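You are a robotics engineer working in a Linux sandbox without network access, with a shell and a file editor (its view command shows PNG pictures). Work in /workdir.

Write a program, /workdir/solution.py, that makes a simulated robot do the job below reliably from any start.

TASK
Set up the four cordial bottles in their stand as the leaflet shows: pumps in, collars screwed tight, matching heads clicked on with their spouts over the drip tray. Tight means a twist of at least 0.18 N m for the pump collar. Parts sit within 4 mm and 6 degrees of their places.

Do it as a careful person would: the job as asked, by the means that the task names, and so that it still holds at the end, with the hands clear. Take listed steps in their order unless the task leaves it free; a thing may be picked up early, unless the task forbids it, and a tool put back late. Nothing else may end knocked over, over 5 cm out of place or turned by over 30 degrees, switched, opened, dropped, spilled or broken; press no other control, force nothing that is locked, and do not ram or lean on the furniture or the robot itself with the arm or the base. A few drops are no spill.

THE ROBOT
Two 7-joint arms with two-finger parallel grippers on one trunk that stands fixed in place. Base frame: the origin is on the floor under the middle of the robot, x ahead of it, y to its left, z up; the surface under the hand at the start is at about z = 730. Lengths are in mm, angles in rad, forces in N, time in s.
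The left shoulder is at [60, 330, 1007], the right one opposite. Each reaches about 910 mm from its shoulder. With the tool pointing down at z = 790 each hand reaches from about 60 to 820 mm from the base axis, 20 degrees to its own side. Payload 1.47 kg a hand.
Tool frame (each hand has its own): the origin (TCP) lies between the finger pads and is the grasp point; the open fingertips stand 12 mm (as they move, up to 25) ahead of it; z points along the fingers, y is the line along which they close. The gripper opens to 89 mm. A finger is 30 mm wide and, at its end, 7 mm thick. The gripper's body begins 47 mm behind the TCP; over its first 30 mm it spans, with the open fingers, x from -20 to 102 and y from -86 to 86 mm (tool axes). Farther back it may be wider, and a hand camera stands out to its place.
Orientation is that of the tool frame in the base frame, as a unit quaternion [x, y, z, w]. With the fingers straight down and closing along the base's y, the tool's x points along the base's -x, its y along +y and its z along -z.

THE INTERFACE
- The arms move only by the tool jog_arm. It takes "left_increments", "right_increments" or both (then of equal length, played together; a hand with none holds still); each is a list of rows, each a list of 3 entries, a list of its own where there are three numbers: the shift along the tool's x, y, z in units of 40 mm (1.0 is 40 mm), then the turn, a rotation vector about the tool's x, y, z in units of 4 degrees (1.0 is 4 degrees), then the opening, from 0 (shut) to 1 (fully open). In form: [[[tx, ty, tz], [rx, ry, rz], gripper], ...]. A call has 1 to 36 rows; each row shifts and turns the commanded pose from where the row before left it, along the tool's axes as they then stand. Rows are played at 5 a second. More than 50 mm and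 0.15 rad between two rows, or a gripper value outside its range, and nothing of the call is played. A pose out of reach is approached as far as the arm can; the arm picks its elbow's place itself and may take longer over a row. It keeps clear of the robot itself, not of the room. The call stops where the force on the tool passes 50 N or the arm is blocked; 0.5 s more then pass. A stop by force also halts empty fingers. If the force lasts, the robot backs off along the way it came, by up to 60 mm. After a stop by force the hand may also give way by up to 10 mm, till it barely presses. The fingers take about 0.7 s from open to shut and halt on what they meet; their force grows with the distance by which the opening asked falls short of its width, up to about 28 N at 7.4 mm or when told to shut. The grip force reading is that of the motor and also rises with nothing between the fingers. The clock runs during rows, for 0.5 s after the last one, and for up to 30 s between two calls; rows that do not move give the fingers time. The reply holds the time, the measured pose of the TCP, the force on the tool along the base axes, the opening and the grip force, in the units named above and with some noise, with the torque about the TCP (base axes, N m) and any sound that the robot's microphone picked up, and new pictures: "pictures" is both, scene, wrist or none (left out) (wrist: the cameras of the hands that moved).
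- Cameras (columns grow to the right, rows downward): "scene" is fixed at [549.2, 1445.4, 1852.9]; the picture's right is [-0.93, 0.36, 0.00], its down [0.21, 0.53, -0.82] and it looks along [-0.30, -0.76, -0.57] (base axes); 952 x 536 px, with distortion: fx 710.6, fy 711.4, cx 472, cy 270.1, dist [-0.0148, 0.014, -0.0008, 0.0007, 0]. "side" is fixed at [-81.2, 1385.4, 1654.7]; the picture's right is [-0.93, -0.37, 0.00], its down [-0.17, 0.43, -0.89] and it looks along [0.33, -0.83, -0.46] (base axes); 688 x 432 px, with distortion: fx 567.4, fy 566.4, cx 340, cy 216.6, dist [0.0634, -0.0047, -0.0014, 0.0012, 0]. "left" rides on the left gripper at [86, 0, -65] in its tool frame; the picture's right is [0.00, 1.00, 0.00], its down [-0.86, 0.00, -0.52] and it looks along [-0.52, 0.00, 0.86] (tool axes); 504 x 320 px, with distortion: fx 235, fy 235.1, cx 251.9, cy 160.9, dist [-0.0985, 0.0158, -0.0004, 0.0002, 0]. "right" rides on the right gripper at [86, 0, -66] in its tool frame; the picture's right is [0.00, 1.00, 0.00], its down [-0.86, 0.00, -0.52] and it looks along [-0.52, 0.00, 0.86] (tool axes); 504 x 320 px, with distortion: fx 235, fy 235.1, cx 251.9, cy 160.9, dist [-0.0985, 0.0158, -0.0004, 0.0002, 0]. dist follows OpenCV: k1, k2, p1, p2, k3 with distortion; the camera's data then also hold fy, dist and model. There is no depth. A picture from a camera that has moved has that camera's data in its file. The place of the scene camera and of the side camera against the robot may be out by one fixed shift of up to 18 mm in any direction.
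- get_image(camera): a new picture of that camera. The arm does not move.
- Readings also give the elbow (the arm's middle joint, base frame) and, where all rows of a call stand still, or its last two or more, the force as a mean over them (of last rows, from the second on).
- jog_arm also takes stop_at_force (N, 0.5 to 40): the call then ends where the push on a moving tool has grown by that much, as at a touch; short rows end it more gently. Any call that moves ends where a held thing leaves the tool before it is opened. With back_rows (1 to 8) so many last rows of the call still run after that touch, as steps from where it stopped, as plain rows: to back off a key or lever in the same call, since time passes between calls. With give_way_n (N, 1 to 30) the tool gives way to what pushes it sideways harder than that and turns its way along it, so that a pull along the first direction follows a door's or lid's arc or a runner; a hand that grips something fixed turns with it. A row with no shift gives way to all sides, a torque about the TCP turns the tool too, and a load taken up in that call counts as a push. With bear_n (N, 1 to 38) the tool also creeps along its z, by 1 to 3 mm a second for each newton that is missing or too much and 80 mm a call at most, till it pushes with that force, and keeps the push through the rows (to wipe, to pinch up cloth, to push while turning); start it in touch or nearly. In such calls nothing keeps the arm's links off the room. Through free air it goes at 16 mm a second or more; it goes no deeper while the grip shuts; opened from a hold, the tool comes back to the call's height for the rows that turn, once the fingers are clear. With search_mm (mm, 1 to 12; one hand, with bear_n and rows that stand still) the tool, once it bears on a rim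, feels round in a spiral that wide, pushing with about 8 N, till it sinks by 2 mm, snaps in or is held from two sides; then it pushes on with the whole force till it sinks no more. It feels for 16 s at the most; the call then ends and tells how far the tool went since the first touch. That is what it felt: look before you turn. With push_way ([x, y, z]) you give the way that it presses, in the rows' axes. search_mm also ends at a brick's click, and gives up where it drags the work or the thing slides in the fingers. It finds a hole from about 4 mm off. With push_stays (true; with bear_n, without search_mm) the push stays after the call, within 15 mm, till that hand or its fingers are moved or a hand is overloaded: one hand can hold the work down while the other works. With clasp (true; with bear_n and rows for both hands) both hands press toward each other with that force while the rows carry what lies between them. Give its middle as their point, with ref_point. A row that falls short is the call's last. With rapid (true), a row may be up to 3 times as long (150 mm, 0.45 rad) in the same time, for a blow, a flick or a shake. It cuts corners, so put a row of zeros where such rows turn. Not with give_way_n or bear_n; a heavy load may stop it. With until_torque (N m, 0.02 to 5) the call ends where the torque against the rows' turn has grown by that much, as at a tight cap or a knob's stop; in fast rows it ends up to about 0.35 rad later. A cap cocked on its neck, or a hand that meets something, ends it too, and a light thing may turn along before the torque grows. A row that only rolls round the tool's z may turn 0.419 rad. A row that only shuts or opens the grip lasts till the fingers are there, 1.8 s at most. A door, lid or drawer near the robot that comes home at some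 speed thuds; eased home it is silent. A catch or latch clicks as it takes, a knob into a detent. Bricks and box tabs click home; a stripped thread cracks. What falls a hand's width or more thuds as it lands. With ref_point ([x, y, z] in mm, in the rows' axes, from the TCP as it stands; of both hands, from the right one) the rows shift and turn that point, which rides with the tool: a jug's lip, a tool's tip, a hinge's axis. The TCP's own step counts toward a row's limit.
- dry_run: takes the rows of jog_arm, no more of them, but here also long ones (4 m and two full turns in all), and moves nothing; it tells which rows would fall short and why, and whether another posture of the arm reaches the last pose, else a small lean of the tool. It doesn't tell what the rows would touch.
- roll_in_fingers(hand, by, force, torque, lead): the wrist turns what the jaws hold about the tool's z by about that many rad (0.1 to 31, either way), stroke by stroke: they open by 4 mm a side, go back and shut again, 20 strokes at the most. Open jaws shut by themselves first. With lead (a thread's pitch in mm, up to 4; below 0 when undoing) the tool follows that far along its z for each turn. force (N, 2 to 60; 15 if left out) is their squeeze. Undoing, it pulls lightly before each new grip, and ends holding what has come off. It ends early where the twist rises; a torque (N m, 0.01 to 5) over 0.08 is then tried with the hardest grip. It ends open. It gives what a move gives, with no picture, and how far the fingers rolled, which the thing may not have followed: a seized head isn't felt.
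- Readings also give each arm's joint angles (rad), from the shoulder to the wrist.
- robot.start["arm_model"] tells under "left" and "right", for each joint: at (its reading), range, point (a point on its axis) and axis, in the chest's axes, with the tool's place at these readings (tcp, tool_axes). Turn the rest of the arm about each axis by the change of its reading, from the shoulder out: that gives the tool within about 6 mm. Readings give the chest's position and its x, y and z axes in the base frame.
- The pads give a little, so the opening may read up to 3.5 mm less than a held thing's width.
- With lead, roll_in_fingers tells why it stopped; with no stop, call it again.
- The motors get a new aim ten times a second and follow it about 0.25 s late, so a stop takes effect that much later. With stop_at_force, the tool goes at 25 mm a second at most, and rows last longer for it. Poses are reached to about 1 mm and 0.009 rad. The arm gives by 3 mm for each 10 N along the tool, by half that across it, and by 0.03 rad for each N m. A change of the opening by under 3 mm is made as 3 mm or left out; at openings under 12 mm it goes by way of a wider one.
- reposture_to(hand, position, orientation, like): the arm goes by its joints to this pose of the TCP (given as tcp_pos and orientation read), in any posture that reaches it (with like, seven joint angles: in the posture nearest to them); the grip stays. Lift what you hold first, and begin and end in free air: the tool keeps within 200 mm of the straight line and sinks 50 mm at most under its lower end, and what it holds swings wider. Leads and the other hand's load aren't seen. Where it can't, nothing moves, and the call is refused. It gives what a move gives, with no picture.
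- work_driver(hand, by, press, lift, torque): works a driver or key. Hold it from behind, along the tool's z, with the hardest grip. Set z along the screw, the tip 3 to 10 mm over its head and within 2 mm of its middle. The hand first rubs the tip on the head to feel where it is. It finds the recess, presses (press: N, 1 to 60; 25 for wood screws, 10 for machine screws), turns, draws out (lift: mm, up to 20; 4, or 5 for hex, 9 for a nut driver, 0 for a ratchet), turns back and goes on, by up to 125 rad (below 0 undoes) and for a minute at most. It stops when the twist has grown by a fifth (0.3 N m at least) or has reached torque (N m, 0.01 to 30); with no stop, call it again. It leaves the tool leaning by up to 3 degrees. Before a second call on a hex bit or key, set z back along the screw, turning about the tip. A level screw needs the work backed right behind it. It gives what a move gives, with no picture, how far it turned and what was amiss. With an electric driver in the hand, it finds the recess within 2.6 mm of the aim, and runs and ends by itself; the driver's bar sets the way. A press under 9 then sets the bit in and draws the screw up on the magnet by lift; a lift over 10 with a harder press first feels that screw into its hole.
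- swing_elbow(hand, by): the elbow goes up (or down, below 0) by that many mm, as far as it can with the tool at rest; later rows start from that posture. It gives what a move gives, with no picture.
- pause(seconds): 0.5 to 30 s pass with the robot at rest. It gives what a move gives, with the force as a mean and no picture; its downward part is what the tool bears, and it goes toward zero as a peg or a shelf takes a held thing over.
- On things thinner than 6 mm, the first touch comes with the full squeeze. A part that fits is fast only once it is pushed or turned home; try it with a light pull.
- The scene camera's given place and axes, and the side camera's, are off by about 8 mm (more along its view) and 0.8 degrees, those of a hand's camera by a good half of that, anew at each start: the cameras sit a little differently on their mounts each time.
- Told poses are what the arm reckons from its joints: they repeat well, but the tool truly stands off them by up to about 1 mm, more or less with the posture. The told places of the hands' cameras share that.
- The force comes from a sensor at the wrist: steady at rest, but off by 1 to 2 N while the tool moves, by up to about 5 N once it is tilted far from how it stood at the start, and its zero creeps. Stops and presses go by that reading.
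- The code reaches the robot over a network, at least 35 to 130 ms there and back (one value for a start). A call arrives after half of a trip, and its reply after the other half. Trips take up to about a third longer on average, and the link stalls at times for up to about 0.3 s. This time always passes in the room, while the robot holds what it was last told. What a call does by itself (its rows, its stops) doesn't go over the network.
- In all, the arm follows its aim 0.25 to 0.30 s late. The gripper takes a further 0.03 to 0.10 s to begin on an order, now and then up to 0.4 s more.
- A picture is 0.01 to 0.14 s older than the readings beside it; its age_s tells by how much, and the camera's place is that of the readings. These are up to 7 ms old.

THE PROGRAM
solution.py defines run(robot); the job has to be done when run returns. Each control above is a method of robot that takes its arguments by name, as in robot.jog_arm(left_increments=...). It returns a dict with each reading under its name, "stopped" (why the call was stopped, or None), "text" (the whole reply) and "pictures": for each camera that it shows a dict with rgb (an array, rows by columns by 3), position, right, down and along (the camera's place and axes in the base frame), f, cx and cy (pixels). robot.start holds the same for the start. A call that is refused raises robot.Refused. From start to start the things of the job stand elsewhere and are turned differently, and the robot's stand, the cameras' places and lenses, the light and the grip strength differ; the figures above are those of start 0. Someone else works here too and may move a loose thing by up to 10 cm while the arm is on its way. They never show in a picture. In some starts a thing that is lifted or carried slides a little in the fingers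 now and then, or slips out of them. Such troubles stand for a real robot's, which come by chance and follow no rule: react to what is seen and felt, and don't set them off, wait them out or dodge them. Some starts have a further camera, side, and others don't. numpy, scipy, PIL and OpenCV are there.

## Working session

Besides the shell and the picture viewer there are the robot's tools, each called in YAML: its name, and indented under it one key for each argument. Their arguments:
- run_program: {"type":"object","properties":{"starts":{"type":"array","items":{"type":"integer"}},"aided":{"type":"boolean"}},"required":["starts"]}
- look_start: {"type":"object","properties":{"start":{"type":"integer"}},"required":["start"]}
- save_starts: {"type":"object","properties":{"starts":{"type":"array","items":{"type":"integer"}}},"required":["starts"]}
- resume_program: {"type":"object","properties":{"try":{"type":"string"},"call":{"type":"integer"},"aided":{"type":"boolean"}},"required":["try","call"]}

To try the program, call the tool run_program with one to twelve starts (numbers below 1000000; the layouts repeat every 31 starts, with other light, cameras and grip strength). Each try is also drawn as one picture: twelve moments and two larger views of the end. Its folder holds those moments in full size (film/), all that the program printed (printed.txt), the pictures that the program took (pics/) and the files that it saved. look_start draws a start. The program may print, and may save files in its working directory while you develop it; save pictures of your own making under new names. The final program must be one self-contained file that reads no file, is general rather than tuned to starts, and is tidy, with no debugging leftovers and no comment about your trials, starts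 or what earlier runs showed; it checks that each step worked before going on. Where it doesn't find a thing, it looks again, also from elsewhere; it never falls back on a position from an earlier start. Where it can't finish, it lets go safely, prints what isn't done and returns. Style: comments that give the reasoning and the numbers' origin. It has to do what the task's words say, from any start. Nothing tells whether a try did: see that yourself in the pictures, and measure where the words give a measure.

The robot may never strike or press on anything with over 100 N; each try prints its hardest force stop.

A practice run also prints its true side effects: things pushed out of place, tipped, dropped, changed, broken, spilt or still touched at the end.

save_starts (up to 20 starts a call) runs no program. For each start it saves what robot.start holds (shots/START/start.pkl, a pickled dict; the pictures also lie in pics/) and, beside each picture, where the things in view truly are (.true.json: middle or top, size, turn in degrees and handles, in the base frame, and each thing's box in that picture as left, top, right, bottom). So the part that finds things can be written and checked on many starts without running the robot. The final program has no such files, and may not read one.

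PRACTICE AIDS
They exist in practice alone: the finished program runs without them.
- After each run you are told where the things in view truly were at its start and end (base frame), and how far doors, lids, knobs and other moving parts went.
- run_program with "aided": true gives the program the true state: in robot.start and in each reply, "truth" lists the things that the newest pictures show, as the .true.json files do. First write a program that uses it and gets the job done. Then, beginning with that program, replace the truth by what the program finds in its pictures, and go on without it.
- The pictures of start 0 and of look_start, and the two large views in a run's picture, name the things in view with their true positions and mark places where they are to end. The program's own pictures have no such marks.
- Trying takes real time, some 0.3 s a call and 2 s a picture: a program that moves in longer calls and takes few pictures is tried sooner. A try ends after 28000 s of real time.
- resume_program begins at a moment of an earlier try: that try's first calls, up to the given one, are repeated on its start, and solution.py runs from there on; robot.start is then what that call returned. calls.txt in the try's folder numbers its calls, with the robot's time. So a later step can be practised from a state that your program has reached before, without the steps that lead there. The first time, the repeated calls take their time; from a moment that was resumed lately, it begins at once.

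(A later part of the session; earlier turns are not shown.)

View /workdir/v/a.png

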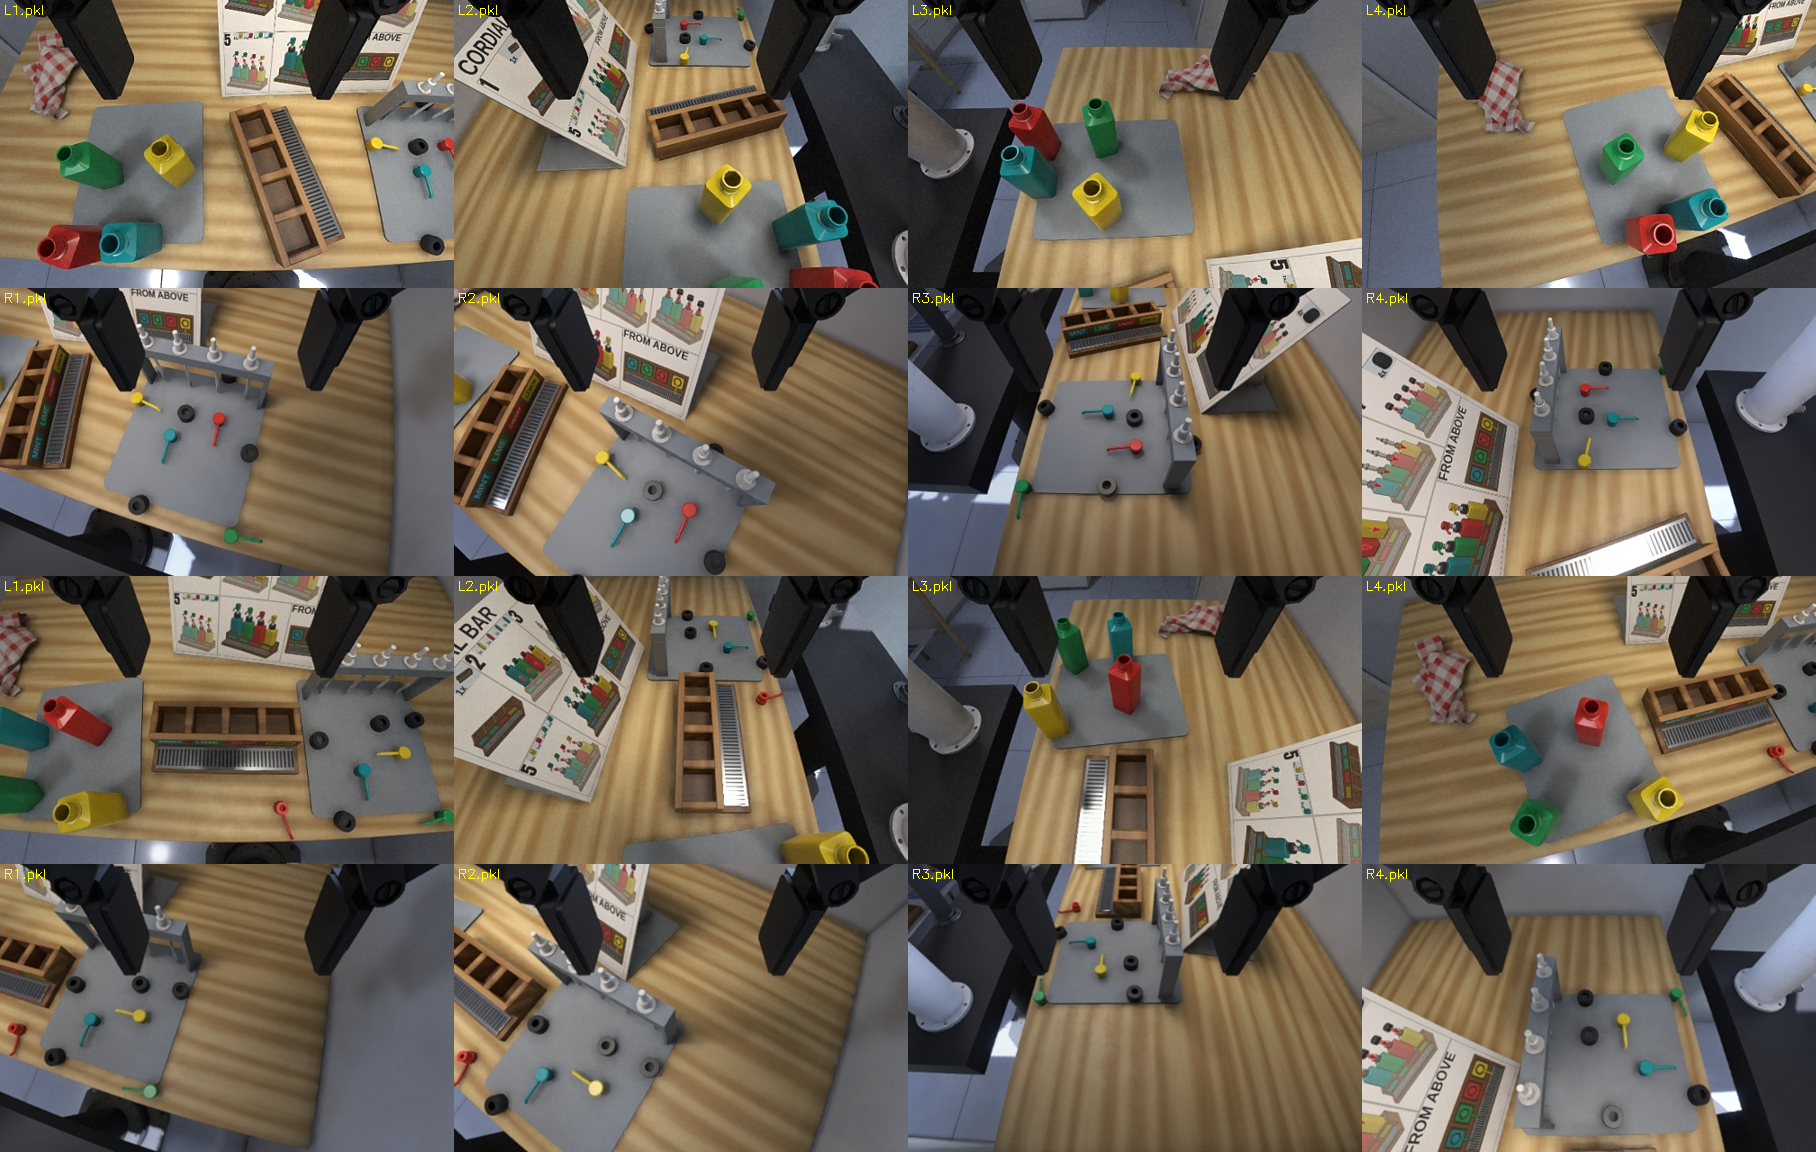

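```bash
cd /workdir && ls && cat base.py && cat cal.py && cat mont.py pm.py
```

```text
base.py
cal.py
cal19.pkl
mont.py
pics
pm.py
runs
shots
solution.py
start0
summ.py
v
import numpy as np, cv2, pickle, time
from scipy.spatial.transform import Rotation as Rot

DOWN = np.array([[-1.,0,0],[0,1,0],[0,0,-1]])
CAM_T = np.array([86.,0,-65.5])
def rz(a): return Rot.from_euler('z',a,degrees=True).as_matrix()
def ry(a): return Rot.from_euler('y',a,degrees=True).as_matrix()
def rx(a): return Rot.from_euler('x',a,degrees=True).as_matrix()
def tool(yaw=0,pitch=0):
    "pitch>0: fingers lean forward (away from the camera side)"
    return rz(yaw)@ry(-pitch)@DOWN

class Arm:
    def __init__(s,robot,side,st):
        s.r=robot;s.side=side;s.st=st
        s.g=s.st['r'][side+'_gripper_width']/89
        s.sync()
    def sync(s):
        s.p=s.pos();s.R=s.rot()
    def pos(s): return np.array(s.st['r'][s.side+'_tcp_pos'],float)
    def rot(s): return Rot.from_quat(s.st['r'][s.side+'_orientation']).as_matrix()
    def force(s): return np.array(s.st['r'][s.side+'_force'],float)
    def width(s): return s.st['r'][s.side+'_gripper_width']
    def rows(s,p,R,g,step=40,ang=8,p0=None,R0=None):
        p0=s.p if p0 is None else p0; R0=s.R if R0 is None else R0
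        rv=Rot.from_matrix(R0.T@R).as_rotvec()
        n=max(1,int(np.ceil(np.linalg.norm(p-p0)/step)),int(np.ceil(np.degrees(np.linalg.norm(rv))/ang)))
        out=[]
        for i in range(n):
            Ri=R0@Rot.from_rotvec(rv*i/n).as_matrix()
            out.append([list(map(float,Ri.T@(p-p0)/n/40)),list(map(float,np.degrees(rv)/n/4)),float(g)])
        return out
    def go(s,p=None,R=None,w=None,step=40,ang=8,hold=0,quiet=False,**kw):
        p=s.p if p is None else np.array(p,float); R=s.R if R is None else R
        if w is not None: s.g=min(1,max(0,w/89))
        rows=s.rows(p,R,s.g,step,ang)+[[[0,0,0],[0,0,0],float(s.g)]]*hold
        while rows:
            r=s.r.jog_arm(**{s.side+'_increments':rows[:36]},**kw); rows=rows[36:]
            s.st['r']=r
            if r['stopped']: break
        s.p=p;s.R=R
        if not quiet:
            print(s.side,'t',r['time'],'go',np.round(p,1),'err',np.round(s.pos()-p,1),np.round(np.degrees(Rot.from_matrix(s.rot()@R.T).as_rotvec()),2),'F',r[s.side+'_force'],'T',r[s.side+'_ft_torque'],'w',s.width(),r[s.side+'_gripper_force'],[e[:110] for e in extra(r)])
        if r['stopped'] or 'bear_n' in kw or 'give_way_n' in kw or 'short' in r['text']: s.sync()
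        return r
    def grip(s,w,**kw): return s.go(w=w,**kw)
    def repost(s,p,R,**kw):
        r=s.r.reposture_to(hand=s.side,position=list(map(float,p)),orientation=list(map(float,Rot.from_matrix(R).as_quat())),**kw)
        s.st['r']=r;s.p=np.array(p,float);s.R=R
        print(s.side,'repost',np.round(s.pos()-p,1),r[s.side+'_joint angles'])
    def cam_at(s,target,dist,R):
        "put the camera dist from target, looking at it"
        along=R@np.array([-0.518,0,0.8555])
        return s.go(np.array(target)-along*dist-R@CAM_T,R)
    def pic(s,name=None):
        r=s.r.get_image(camera=s.side)
        P=r['pictures'][s.side]
        if name:
            P=dict(P);P['tcp']=s.pos();P['R']=s.rot();P['truth']=r.get('truth');P['w']=s.width()
            pickle.dump(P,open(name+'.pkl','wb'))
        return P
def extra(r):
    return [l for l in r['text'].split('\n') if not l.startswith(('left_','right_','chest','time','left joints','right joints'))]
class Kin:
    def __init__(s,m,chest):
        s.at=np.array(m['at']);s.pt=np.array(m['point'])+chest;s.ax=np.array(m['axis']);s.ax/=np.linalg.norm(s.ax,axis=1,keepdims=True)
        s.tcp=np.array(m['tcp'])+chest;s.R=np.array(m['tool_axes']).T;s.rng=np.array(m['range'])
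    def fk(s,q):
        n=len(q);R=np.tile(np.eye(3),(n,1,1));t=np.zeros((n,3));A=[];P=[]
        for j in range(7):
            P.append(R@s.pt[j]+t);A.append(R@s.ax[j])
            R=R@Rot.from_rotvec((q[:,j,None]-s.at[j])*s.ax[j]).as_matrix();t=P[-1]-R@s.pt[j]
        return R@s.tcp+t,R@s.R,np.stack(P,1),np.stack(A,1)
    def ik(s,p,R):
        p=np.array(p,float).reshape(-1,3);R=np.array(R).reshape(-1,3,3)
        q=np.tile([0,0.1,0,1.5,0,1.2,0.],(len(p),1));d=p-200*R[:,:,2]-s.pt[0]
        e=s.fk(q[:1])[0][0]-s.pt[0]
        q[:,0]=(np.arctan2(d[:,1],d[:,0])-np.arctan2(e[1],e[0]))*s.ax[0,2]
        use=[0,1,3,4,5]
        for i in range(20):
            x,Q,P,A=s.fk(q)
            J=np.concatenate([np.cross(A,x[:,None]-P)/300,np.cross(A,Q[:,None,:,2])],2)[:,use]
            e=np.c_[(p-x)/300,R[:,:,2]-Q[:,:,2]]
            q[:,use]+=np.clip(np.linalg.solve(J@J.transpose(0,2,1)+1e-3*np.eye(5),J@e[:,:,None])[:,:,0],-.3,.3)
        q[:,6]=np.arctan2(np.sum(np.cross(Q[:,:,0],R[:,:,0])*A[:,6],1),np.sum(Q[:,:,0]*R[:,:,0],1))
        return q,np.linalg.norm(e,axis=1)*300
import numpy as np, cv2, pickle, glob
from scipy.spatial.transform import Rotation as Rot
from scipy.optimize import least_squares
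class V:
    def __init__(s,P,corr=np.zeros(6)):
        if isinstance(P,str): P=pickle.load(open(P,'rb'))
        s.P=P;s.rgb=P['rgb'];s.K=np.array([[P['f'],0,P['cx']],[0,P['fy'],P['cy']],[0,0,1]]);s.d=np.array(P['dist'],float)
        R=np.stack([P['right'],P['down'],P['along']],1);u,_,v=np.linalg.svd(R);s.R0=u@v;s.p0=np.array(P['position'],float);s.set(corr)
    def set(s,c):
        s.R=s.R0@Rot.from_rotvec(np.radians(c[3:6])).as_matrix();s.p=s.p0+s.R0@c[:3]
    def proj(s,X):
        q=(np.asarray(X,float)-s.p)@s.R;x=q[...,0]/q[...,2];y=q[...,1]/q[...,2];r2=x*x+y*y;k1,k2,p1,p2,_=s.d
        g=1+k1*r2+k2*r2*r2
        return np.stack([s.K[0,0]*(x*g+2*p1*x*y+p2*(r2+2*x*x))+s.K[0,2],s.K[1,1]*(y*g+p1*(r2+2*y*y)+2*p2*x*y)+s.K[1,2]],-1)
    def norm(s,uv):
        n=cv2.undistortPointsIter(np.asarray(uv,float).reshape(-1,1,2),s.K,s.d,None,None,(3,30,1e-9)).reshape(-1,2)
        n=np.c_[n,np.ones(len(n))];return n/np.linalg.norm(n,axis=1,keepdims=True)
    def rect(s,o,u,v,ur,vr,k=6,grid=10):
        a=np.arange(ur[0],ur[1],1/k);b=np.arange(vr[1],vr[0],-1/k)
        X=np.array(o)+a[None,:,None]*np.array(u)+b[:,None,None]*np.array(v)
        m=s.proj(X).astype(np.float32)
        im=cv2.remap(s.rgb[:,:,::-1].copy(),m[...,0],m[...,1],cv2.INTER_CUBIC)
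        im=(255*(im/255.)**0.7).astype(np.uint8)
        ov=im.copy()
        for t in range(int(np.ceil(ur[0]/grid))*grid,int(ur[1]),grid):
            x=int(round((t-ur[0])*k));cv2.line(ov,(x,0),(x,im.shape[0]),(255,0,255),1);cv2.putText(im,str(t),(x+1,im.shape[0]-3),0,0.36,(0,255,255),1);cv2.putText(ov,str(t),(x+1,im.shape[0]-3),0,0.36,(0,255,255),1)
        for t in range(int(np.ceil(vr[0]/grid))*grid,int(vr[1]),grid):
            y=int(round((vr[1]-t)*k));cv2.line(ov,(0,y),(im.shape[1],y),(255,0,255),1);cv2.putText(im,str(t),(1,y-2),0,0.36,(0,255,255),1);cv2.putText(ov,str(t),(1,y-2),0,0.36,(0,255,255),1)
        return cv2.addWeighted(im,0.7,ov,0.3,0)
def calib(views,verbose=True):
    sift=cv2.SIFT_create(contrastThreshold=0.02,enable_precise_upscale=True);F=[]
    for v in views:
        g=cv2.cvtColor(v.rgb,cv2.COLOR_RGB2GRAY);m=np.full(g.shape,255,np.uint8);m[195:,:190]=0;m[195:,315:]=0
        k,d=sift.detectAndCompute(g,m);F.append((v.norm([q.pt for q in k]),d))
    I,J,A,B=[],[],[],[]
    bf=cv2.BFMatcher()
    for i in range(len(views)):
        for j in range(i):
            if np.linalg.norm(views[i].p0-views[j].p0)<30: continue
            for a,b in bf.knnMatch(F[i][1],F[j][1],k=2):
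                if a.distance<0.7*b.distance: I.append(i);J.append(j);A.append(F[i][0][a.queryIdx]);B.append(F[j][0][a.trainIdx])
    I,J,A,B=map(np.array,(I,J,A,B))
    def res(c,k=slice(None)):
        for v in views:v.set(c)
        R=np.array([v.R for v in views]);p=np.array([v.p for v in views])
        a=np.einsum('nij,nj->ni',R[I[k]],A[k]);b=np.einsum('nij,nj->ni',R[J[k]],B[k]);t=p[I[k]]-p[J[k]]
        return 235*np.sum(np.cross(a,b)*t,1)/np.sqrt((np.cross(t,a)**2).sum(1)+(np.cross(t,b)**2).sum(1))
    c=np.zeros(6)
    for th,fs in ((12,2),(3,0.5),(1,0.25)):
        k=np.abs(res(c))<th
        o=least_squares(res,c,args=(k,),loss='cauchy',f_scale=fs);c=o.x
    r=res(c,k)
    if verbose: print('calib',c.round(2),'n',k.sum(),'of',len(k),'rms',r.std().round(2),'sd',(np.sqrt(np.diag(np.linalg.inv(o.jac.T@o.jac)))*r.std()).round(2))
    return c
if __name__=='__main__':
    L=[V(f) for f in sorted(glob.glob('runs/004_start19/L*.pkl'))];cl=calib(L);calib(L[::2]);calib(L[1::2])
    R1=[V(f) for f in sorted(glob.glob('runs/005_start19/R*.pkl'))];R2=[V(f) for f in sorted(glob.glob('runs/004_start19/R0[0-7].pkl'))];calib(R1);calib(R2);cr=calib(R1+R2)
    pickle.dump((cl,cr),open('cal19.pkl','wb'))
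    for v in (L[0],L[3],R1[0],R1[3]): print((v.P['R'].T@(v.p0-v.P['tcp'])).round(2),(v.P['R'].T@v.R0).round(4).T.tolist())
import sys,cv2,numpy as np
def mont(files,out,cols=2,scale=1.0,labels=None):
    ims=[]
    for i,f in enumerate(files):
        im=cv2.imread(f) if isinstance(f,str) else f
        im=cv2.resize(im,None,fx=scale,fy=scale,interpolation=cv2.INTER_CUBIC)
        cv2.putText(im,labels[i] if labels else (f[-28:] if isinstance(f,str) else str(i)),(3,14),0,0.45,(0,255,255),1)
        ims.append(im)
    h=max(i.shape[0] for i in ims);w=max(i.shape[1] for i in ims)
    rows=(len(ims)+cols-1)//cols
    M=np.zeros((rows*h,cols*w,3),np.uint8)
    for k,im in enumerate(ims):
        M[k//cols*h:k//cols*h+im.shape[0],k%cols*w:k%cols*w+im.shape[1]]=im
    cv2.imwrite(out,M)
if __name__=='__main__':
    mont(sys.argv[4:],sys.argv[1],int(sys.argv[2]),float(sys.argv[3]))
import sys,pickle,cv2
from mont import mont
fs=sys.argv[4:]
ims=[cv2.rotate(pickle.load(open(f,'rb'))['rgb'][:,:,::-1].copy(),cv2.ROTATE_180) for f in fs]
mont(ims,sys.argv[1],int(sys.argv[2]),float(sys.argv[3]),[f.split('/')[-1] for f in fs])
```

```bash
cd /workdir && ls runs runs/010_start4 runs/003_start0 runs/004_start19 runs/005_start19 && cat solution.py | tail -40 && cat shots/0/pics/*left*.true.json | head -80
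```

```text
runs:
003_start0
004_start19
005_start19
006_start19
007_start19
008_start19
009_start0
009_start10
009_start14
009_start3
009_start7
009_start9
010_start16
010_start17
010_start18
010_start21
010_start22
010_start24
010_start26
010_start28
010_start29
010_start30
010_start4
010_start6

runs/003_start0:
bot0.pkl
calls.txt
col0.pkl
film
film.png
head0.pkl
leaf0.pkl
leaf1.pkl
pics
printed.txt
rack0.pkl
rack1.pkl
solution.py
stand0.pkl
stand1.pkl

runs/004_start19:
G0_89.pkl
G135_40.pkl
G180_40.pkl
G270_40.pkl
G90_0.pkl
G90_40.pkl
G90_89.pkl
L00.pkl
L01.pkl
L02.pkl
L03.pkl
L04.pkl
L05.pkl
L06.pkl
L07.pkl
L08.pkl
L09.pkl
L10.pkl
L11.pkl
L12.pkl
L13.pkl
L14.pkl
R00.pkl
R01.pkl
R02.pkl
R03.pkl
R04.pkl
R05.pkl
R06.pkl
R07.pkl
R08.pkl
R09.pkl
R10.pkl
R11.pkl
R12.pkl
R13.pkl
R14.pkl
R15.pkl
W00.pkl
W20.pkl
W36.pkl
W52.pkl
W70.pkl
W89.pkl
calls.txt
film
film.png
pics
printed.txt
solution.py

runs/005_start19:
G0_89.pkl
G135_40.pkl
G180_40.pkl
G270_40.pkl
G90_0.pkl
G90_40.pkl
G90_89.pkl
R00.pkl
R01.pkl
R02.pkl
R03.pkl
R04.pkl
R05.pkl
R06.pkl
R07.pkl
R08.pkl
R09.pkl
R10.pkl
R11.pkl
R12.pkl
R13.pkl
R14.pkl
R15.pkl
W00.pkl
W20.pkl
W36.pkl
W52.pkl
W70.pkl
W89.pkl
calls.txt
film
film.png
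pics
printed.txt
solution.py

runs/010_start4:
L1.pkl
L2.pkl
L3.pkl
L4.pkl
R1.pkl
R2.pkl
R3.pkl
R4.pkl
R5.pkl
calls.txt
film
film.png
log.txt
pics
printed.txt
solution.py
start.pkl
        n=len(q);R=np.tile(np.eye(3),(n,1,1));t=np.zeros((n,3));A=[];P=[]
        for j in range(7):
            P.append(R@s.pt[j]+t);A.append(R@s.ax[j])
            R=R@Rot.from_rotvec((q[:,j,None]-s.at[j])*s.ax[j]).as_matrix();t=P[-1]-R@s.pt[j]
        return R@s.tcp+t,R@s.R,np.stack(P,1),np.stack(A,1)
    def ik(s,p,R):
        p=np.array(p,float).reshape(-1,3);R=np.array(R).reshape(-1,3,3)
        q=np.tile([0,0.1,0,1.5,0,1.2,0.],(len(p),1));d=p-200*R[:,:,2]-s.pt[0]
        e=s.fk(q[:1])[0][0]-s.pt[0]
        q[:,0]=(np.arctan2(d[:,1],d[:,0])-np.arctan2(e[1],e[0]))*s.ax[0,2]
        use=[0,1,3,4,5]
        for i in range(20):
            x,Q,P,A=s.fk(q)
            J=np.concatenate([np.cross(A,x[:,None]-P)/300,np.cross(A,Q[:,None,:,2])],2)[:,use]
            e=np.c_[(p-x)/300,R[:,:,2]-Q[:,:,2]]
            q[:,use]+=np.clip(np.linalg.solve(J@J.transpose(0,2,1)+1e-3*np.eye(5),J@e[:,:,None])[:,:,0],-.3,.3)
        q[:,6]=np.arctan2(np.sum(np.cross(Q[:,:,0],R[:,:,0])*A[:,6],1),np.sum(Q[:,:,0]*R[:,:,0],1))
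        return q,np.linalg.norm(e,axis=1)*300
def print(*a):
    open('log.txt','a').write(' '.join(map(str,a))+'\n')
def run(robot):
    st={'r':robot.start}
    pickle.dump(robot.start,open('start.pkl','wb'))
    L=Arm(robot,'left',st);R=Arm(robot,'right',st)
    for A in (L,R): A.k=Kin(robot.start['arm_model'][A.side],np.array(robot.start['chest position']))
    def mv(A,p,yaw,pitch,name=None):
        q,e=A.k.ik(p,tool(yaw,pitch));t=st['r']['time'];t0=time.time();q0=st['r'][A.side+'_joint angles']
        try: A.repost(p,tool(yaw,pitch),like=list(map(float,q[0])))
        except robot.Refused as x: print('REFUSED',x);return
        print('     ',q[0].round(2),e.round(1),'dq',np.abs(q[0]-q0).max().round(2),'dt',round(st['r']['time']-t,1),round(time.time()-t0,1),extra(st['r']))
        if name: A.pic(name)
    mv(L,[400,120,1080],0,-10,'L1')
    mv(L,[480,200,1080],90,0,'L3')
    mv(R,[400,-420,1070],15,-12,'R1')
    mv(L,[500,230,1070],270,0,'L2')
    mv(L,[400,420,1090],345,-10,'L4')
    mv(R,[540,-330,1050],30,-10,'R2')
    mv(R,[480,-480,1050],90,0,'R3')
    mv(R,[480,-180,1060],90,0,'R5')
    mv(R,[480,-130,1060],270,0,'R4')
{"time_s": 0.0, "things": [{"name": "bottle stand", "centre": [488.0, -45.0, 758.0], "size": [290.0, 135.0, 56.0], "yaw": -13.0, "tilt": 0, "foot_top_z": [730.0, 786.0], "box": [201, 47, 304, 205]}, {"name": "cordial bottle", "centre": [527.0, 360.0, 807.0], "size": [52.0, 52.0, 142.0], "yaw": -141.0, "tilt": 0, "foot_top_z": [736.0, 878.0], "box": [414, 139, 483, 194]}, {"name": "pump", "centre": [583.0, -250.0, 825.0], "size": [26.0, 26.0, 162.0], "yaw": -92.0, "tilt": 0, "foot_top_z": [744.0, 906.0], "box": [115, 171, 154, 228]}, {"name": "cordial bottle", "centre": [432.0, 285.0, 807.0], "size": [52.0, 52.0, 142.0], "yaw": -170.0, "tilt":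 0, "foot_top_z": [736.0, 878.0], "box": [402, 91, 471, 145]}, {"name": "pump", "centre": [581.0, -312.0, 825.0], "size": [26.0, 26.0, 162.0], "yaw": -92.0, "tilt": 0, "foot_top_z": [744.0, 906.0], "box": [81, 170, 127, 227]}, {"name": "cordial bottle", "centre": [508.0, 177.0, 807.0], "size": [52.0, 52.0, 142.0], "yaw": 94.0, "tilt": 0, "foot_top_z": [736.0, 878.0], "box": [337, 129, 391, 186]}, {"name": "pump", "centre": [580.0, -374.0, 825.0], "size": [26.0, 26.0, 162.0], "yaw": -92.0, "tilt": 0, "foot_top_z": [744.0, 906.0], "box": [48, 169, 102, 225]}, {"name": "cordial bottle", "centre": [400.0, 176.0, 807.0], "size": [52.0, 52.0, 142.0], "yaw": -80.0, "tilt": 0, "foot_top_z": [736.0, 878.0], "box": [346, 73, 411, 126]}, {"name": "pump", "centre": [578.0, -436.0, 825.0], "size": [26.0, 26.0, 162.0], "yaw": -92.0, "tilt": 0, "foot_top_z": [744.0, 906.0], "box": [18, 168, 77, 223]}, {"name": "pump collar", "centre": [628.0, -334.0, 744.0], "size": [36.0, 36.0, 19.0], "yaw": 82.0, "tilt": 15, "foot_top_z": [730.0, 758.0], "box": [114, 179, 132, 195]}, {"name": "pump head", "centre": [429.0, -353.0, 748.0], "size": [26.0, 71.0, 25.0], "yaw": -159.0, "tilt": 0, "foot_top_z": [736.0, 761.0], "box": [66, 98, 99, 119]}, {"name": "pump collar", "centre": [519.0, -362.0, 745.0], "size": [36.0, 36.0, 19.0], "yaw": -86.0, "tilt": 0, "foot_top_z": [736.0, 755.0], "box": [86, 137, 107, 156]}, {"name": "pump head", "centre": [369.0, -481.0, 748.0], "size": [26.0, 71.0, 25.0], "yaw": -56.0, "tilt": 0, "foot_top_z": [736.0, 761.0], "box": [-3, 60, 37, 98]}, {"name": "pump collar", "centre": [439.0, -192.0, 744.0], "size": [36.0, 36.0, 19.0], "yaw": 173.0, "tilt": 15, "foot_top_z": [730.0, 758.0], "box": [156, 98, 176, 119]}, {"name": "pump head", "centre": [356.0, -255.0, 748.0], "size":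 [26.0, 71.0, 25.0], "yaw": 105.0, "tilt": 0, "foot_top_z": [736.0, 761.0], "box": [105, 43, 134, 86]}, {"name": "pump collar", "centre": [462.0, -445.0, 745.0], "size": [36.0, 36.0, 19.0], "yaw": -17.0, "tilt": 0, "foot_top_z": [736.0, 755.0], "box": [40, 113, 63, 132]}]}
```

```bash
cd /workdir && python pm.py v/s10.png 3 1.3 runs/009_start10/{L1,L2,L3,L4,R1,R2,R3,R4,R5}.pkl; python pm.py v/cl.png 3 1.3 runs/005_start19/R{00,02,04,06,08,10,11,13,14}.pkl
```

```text
(no output)
```

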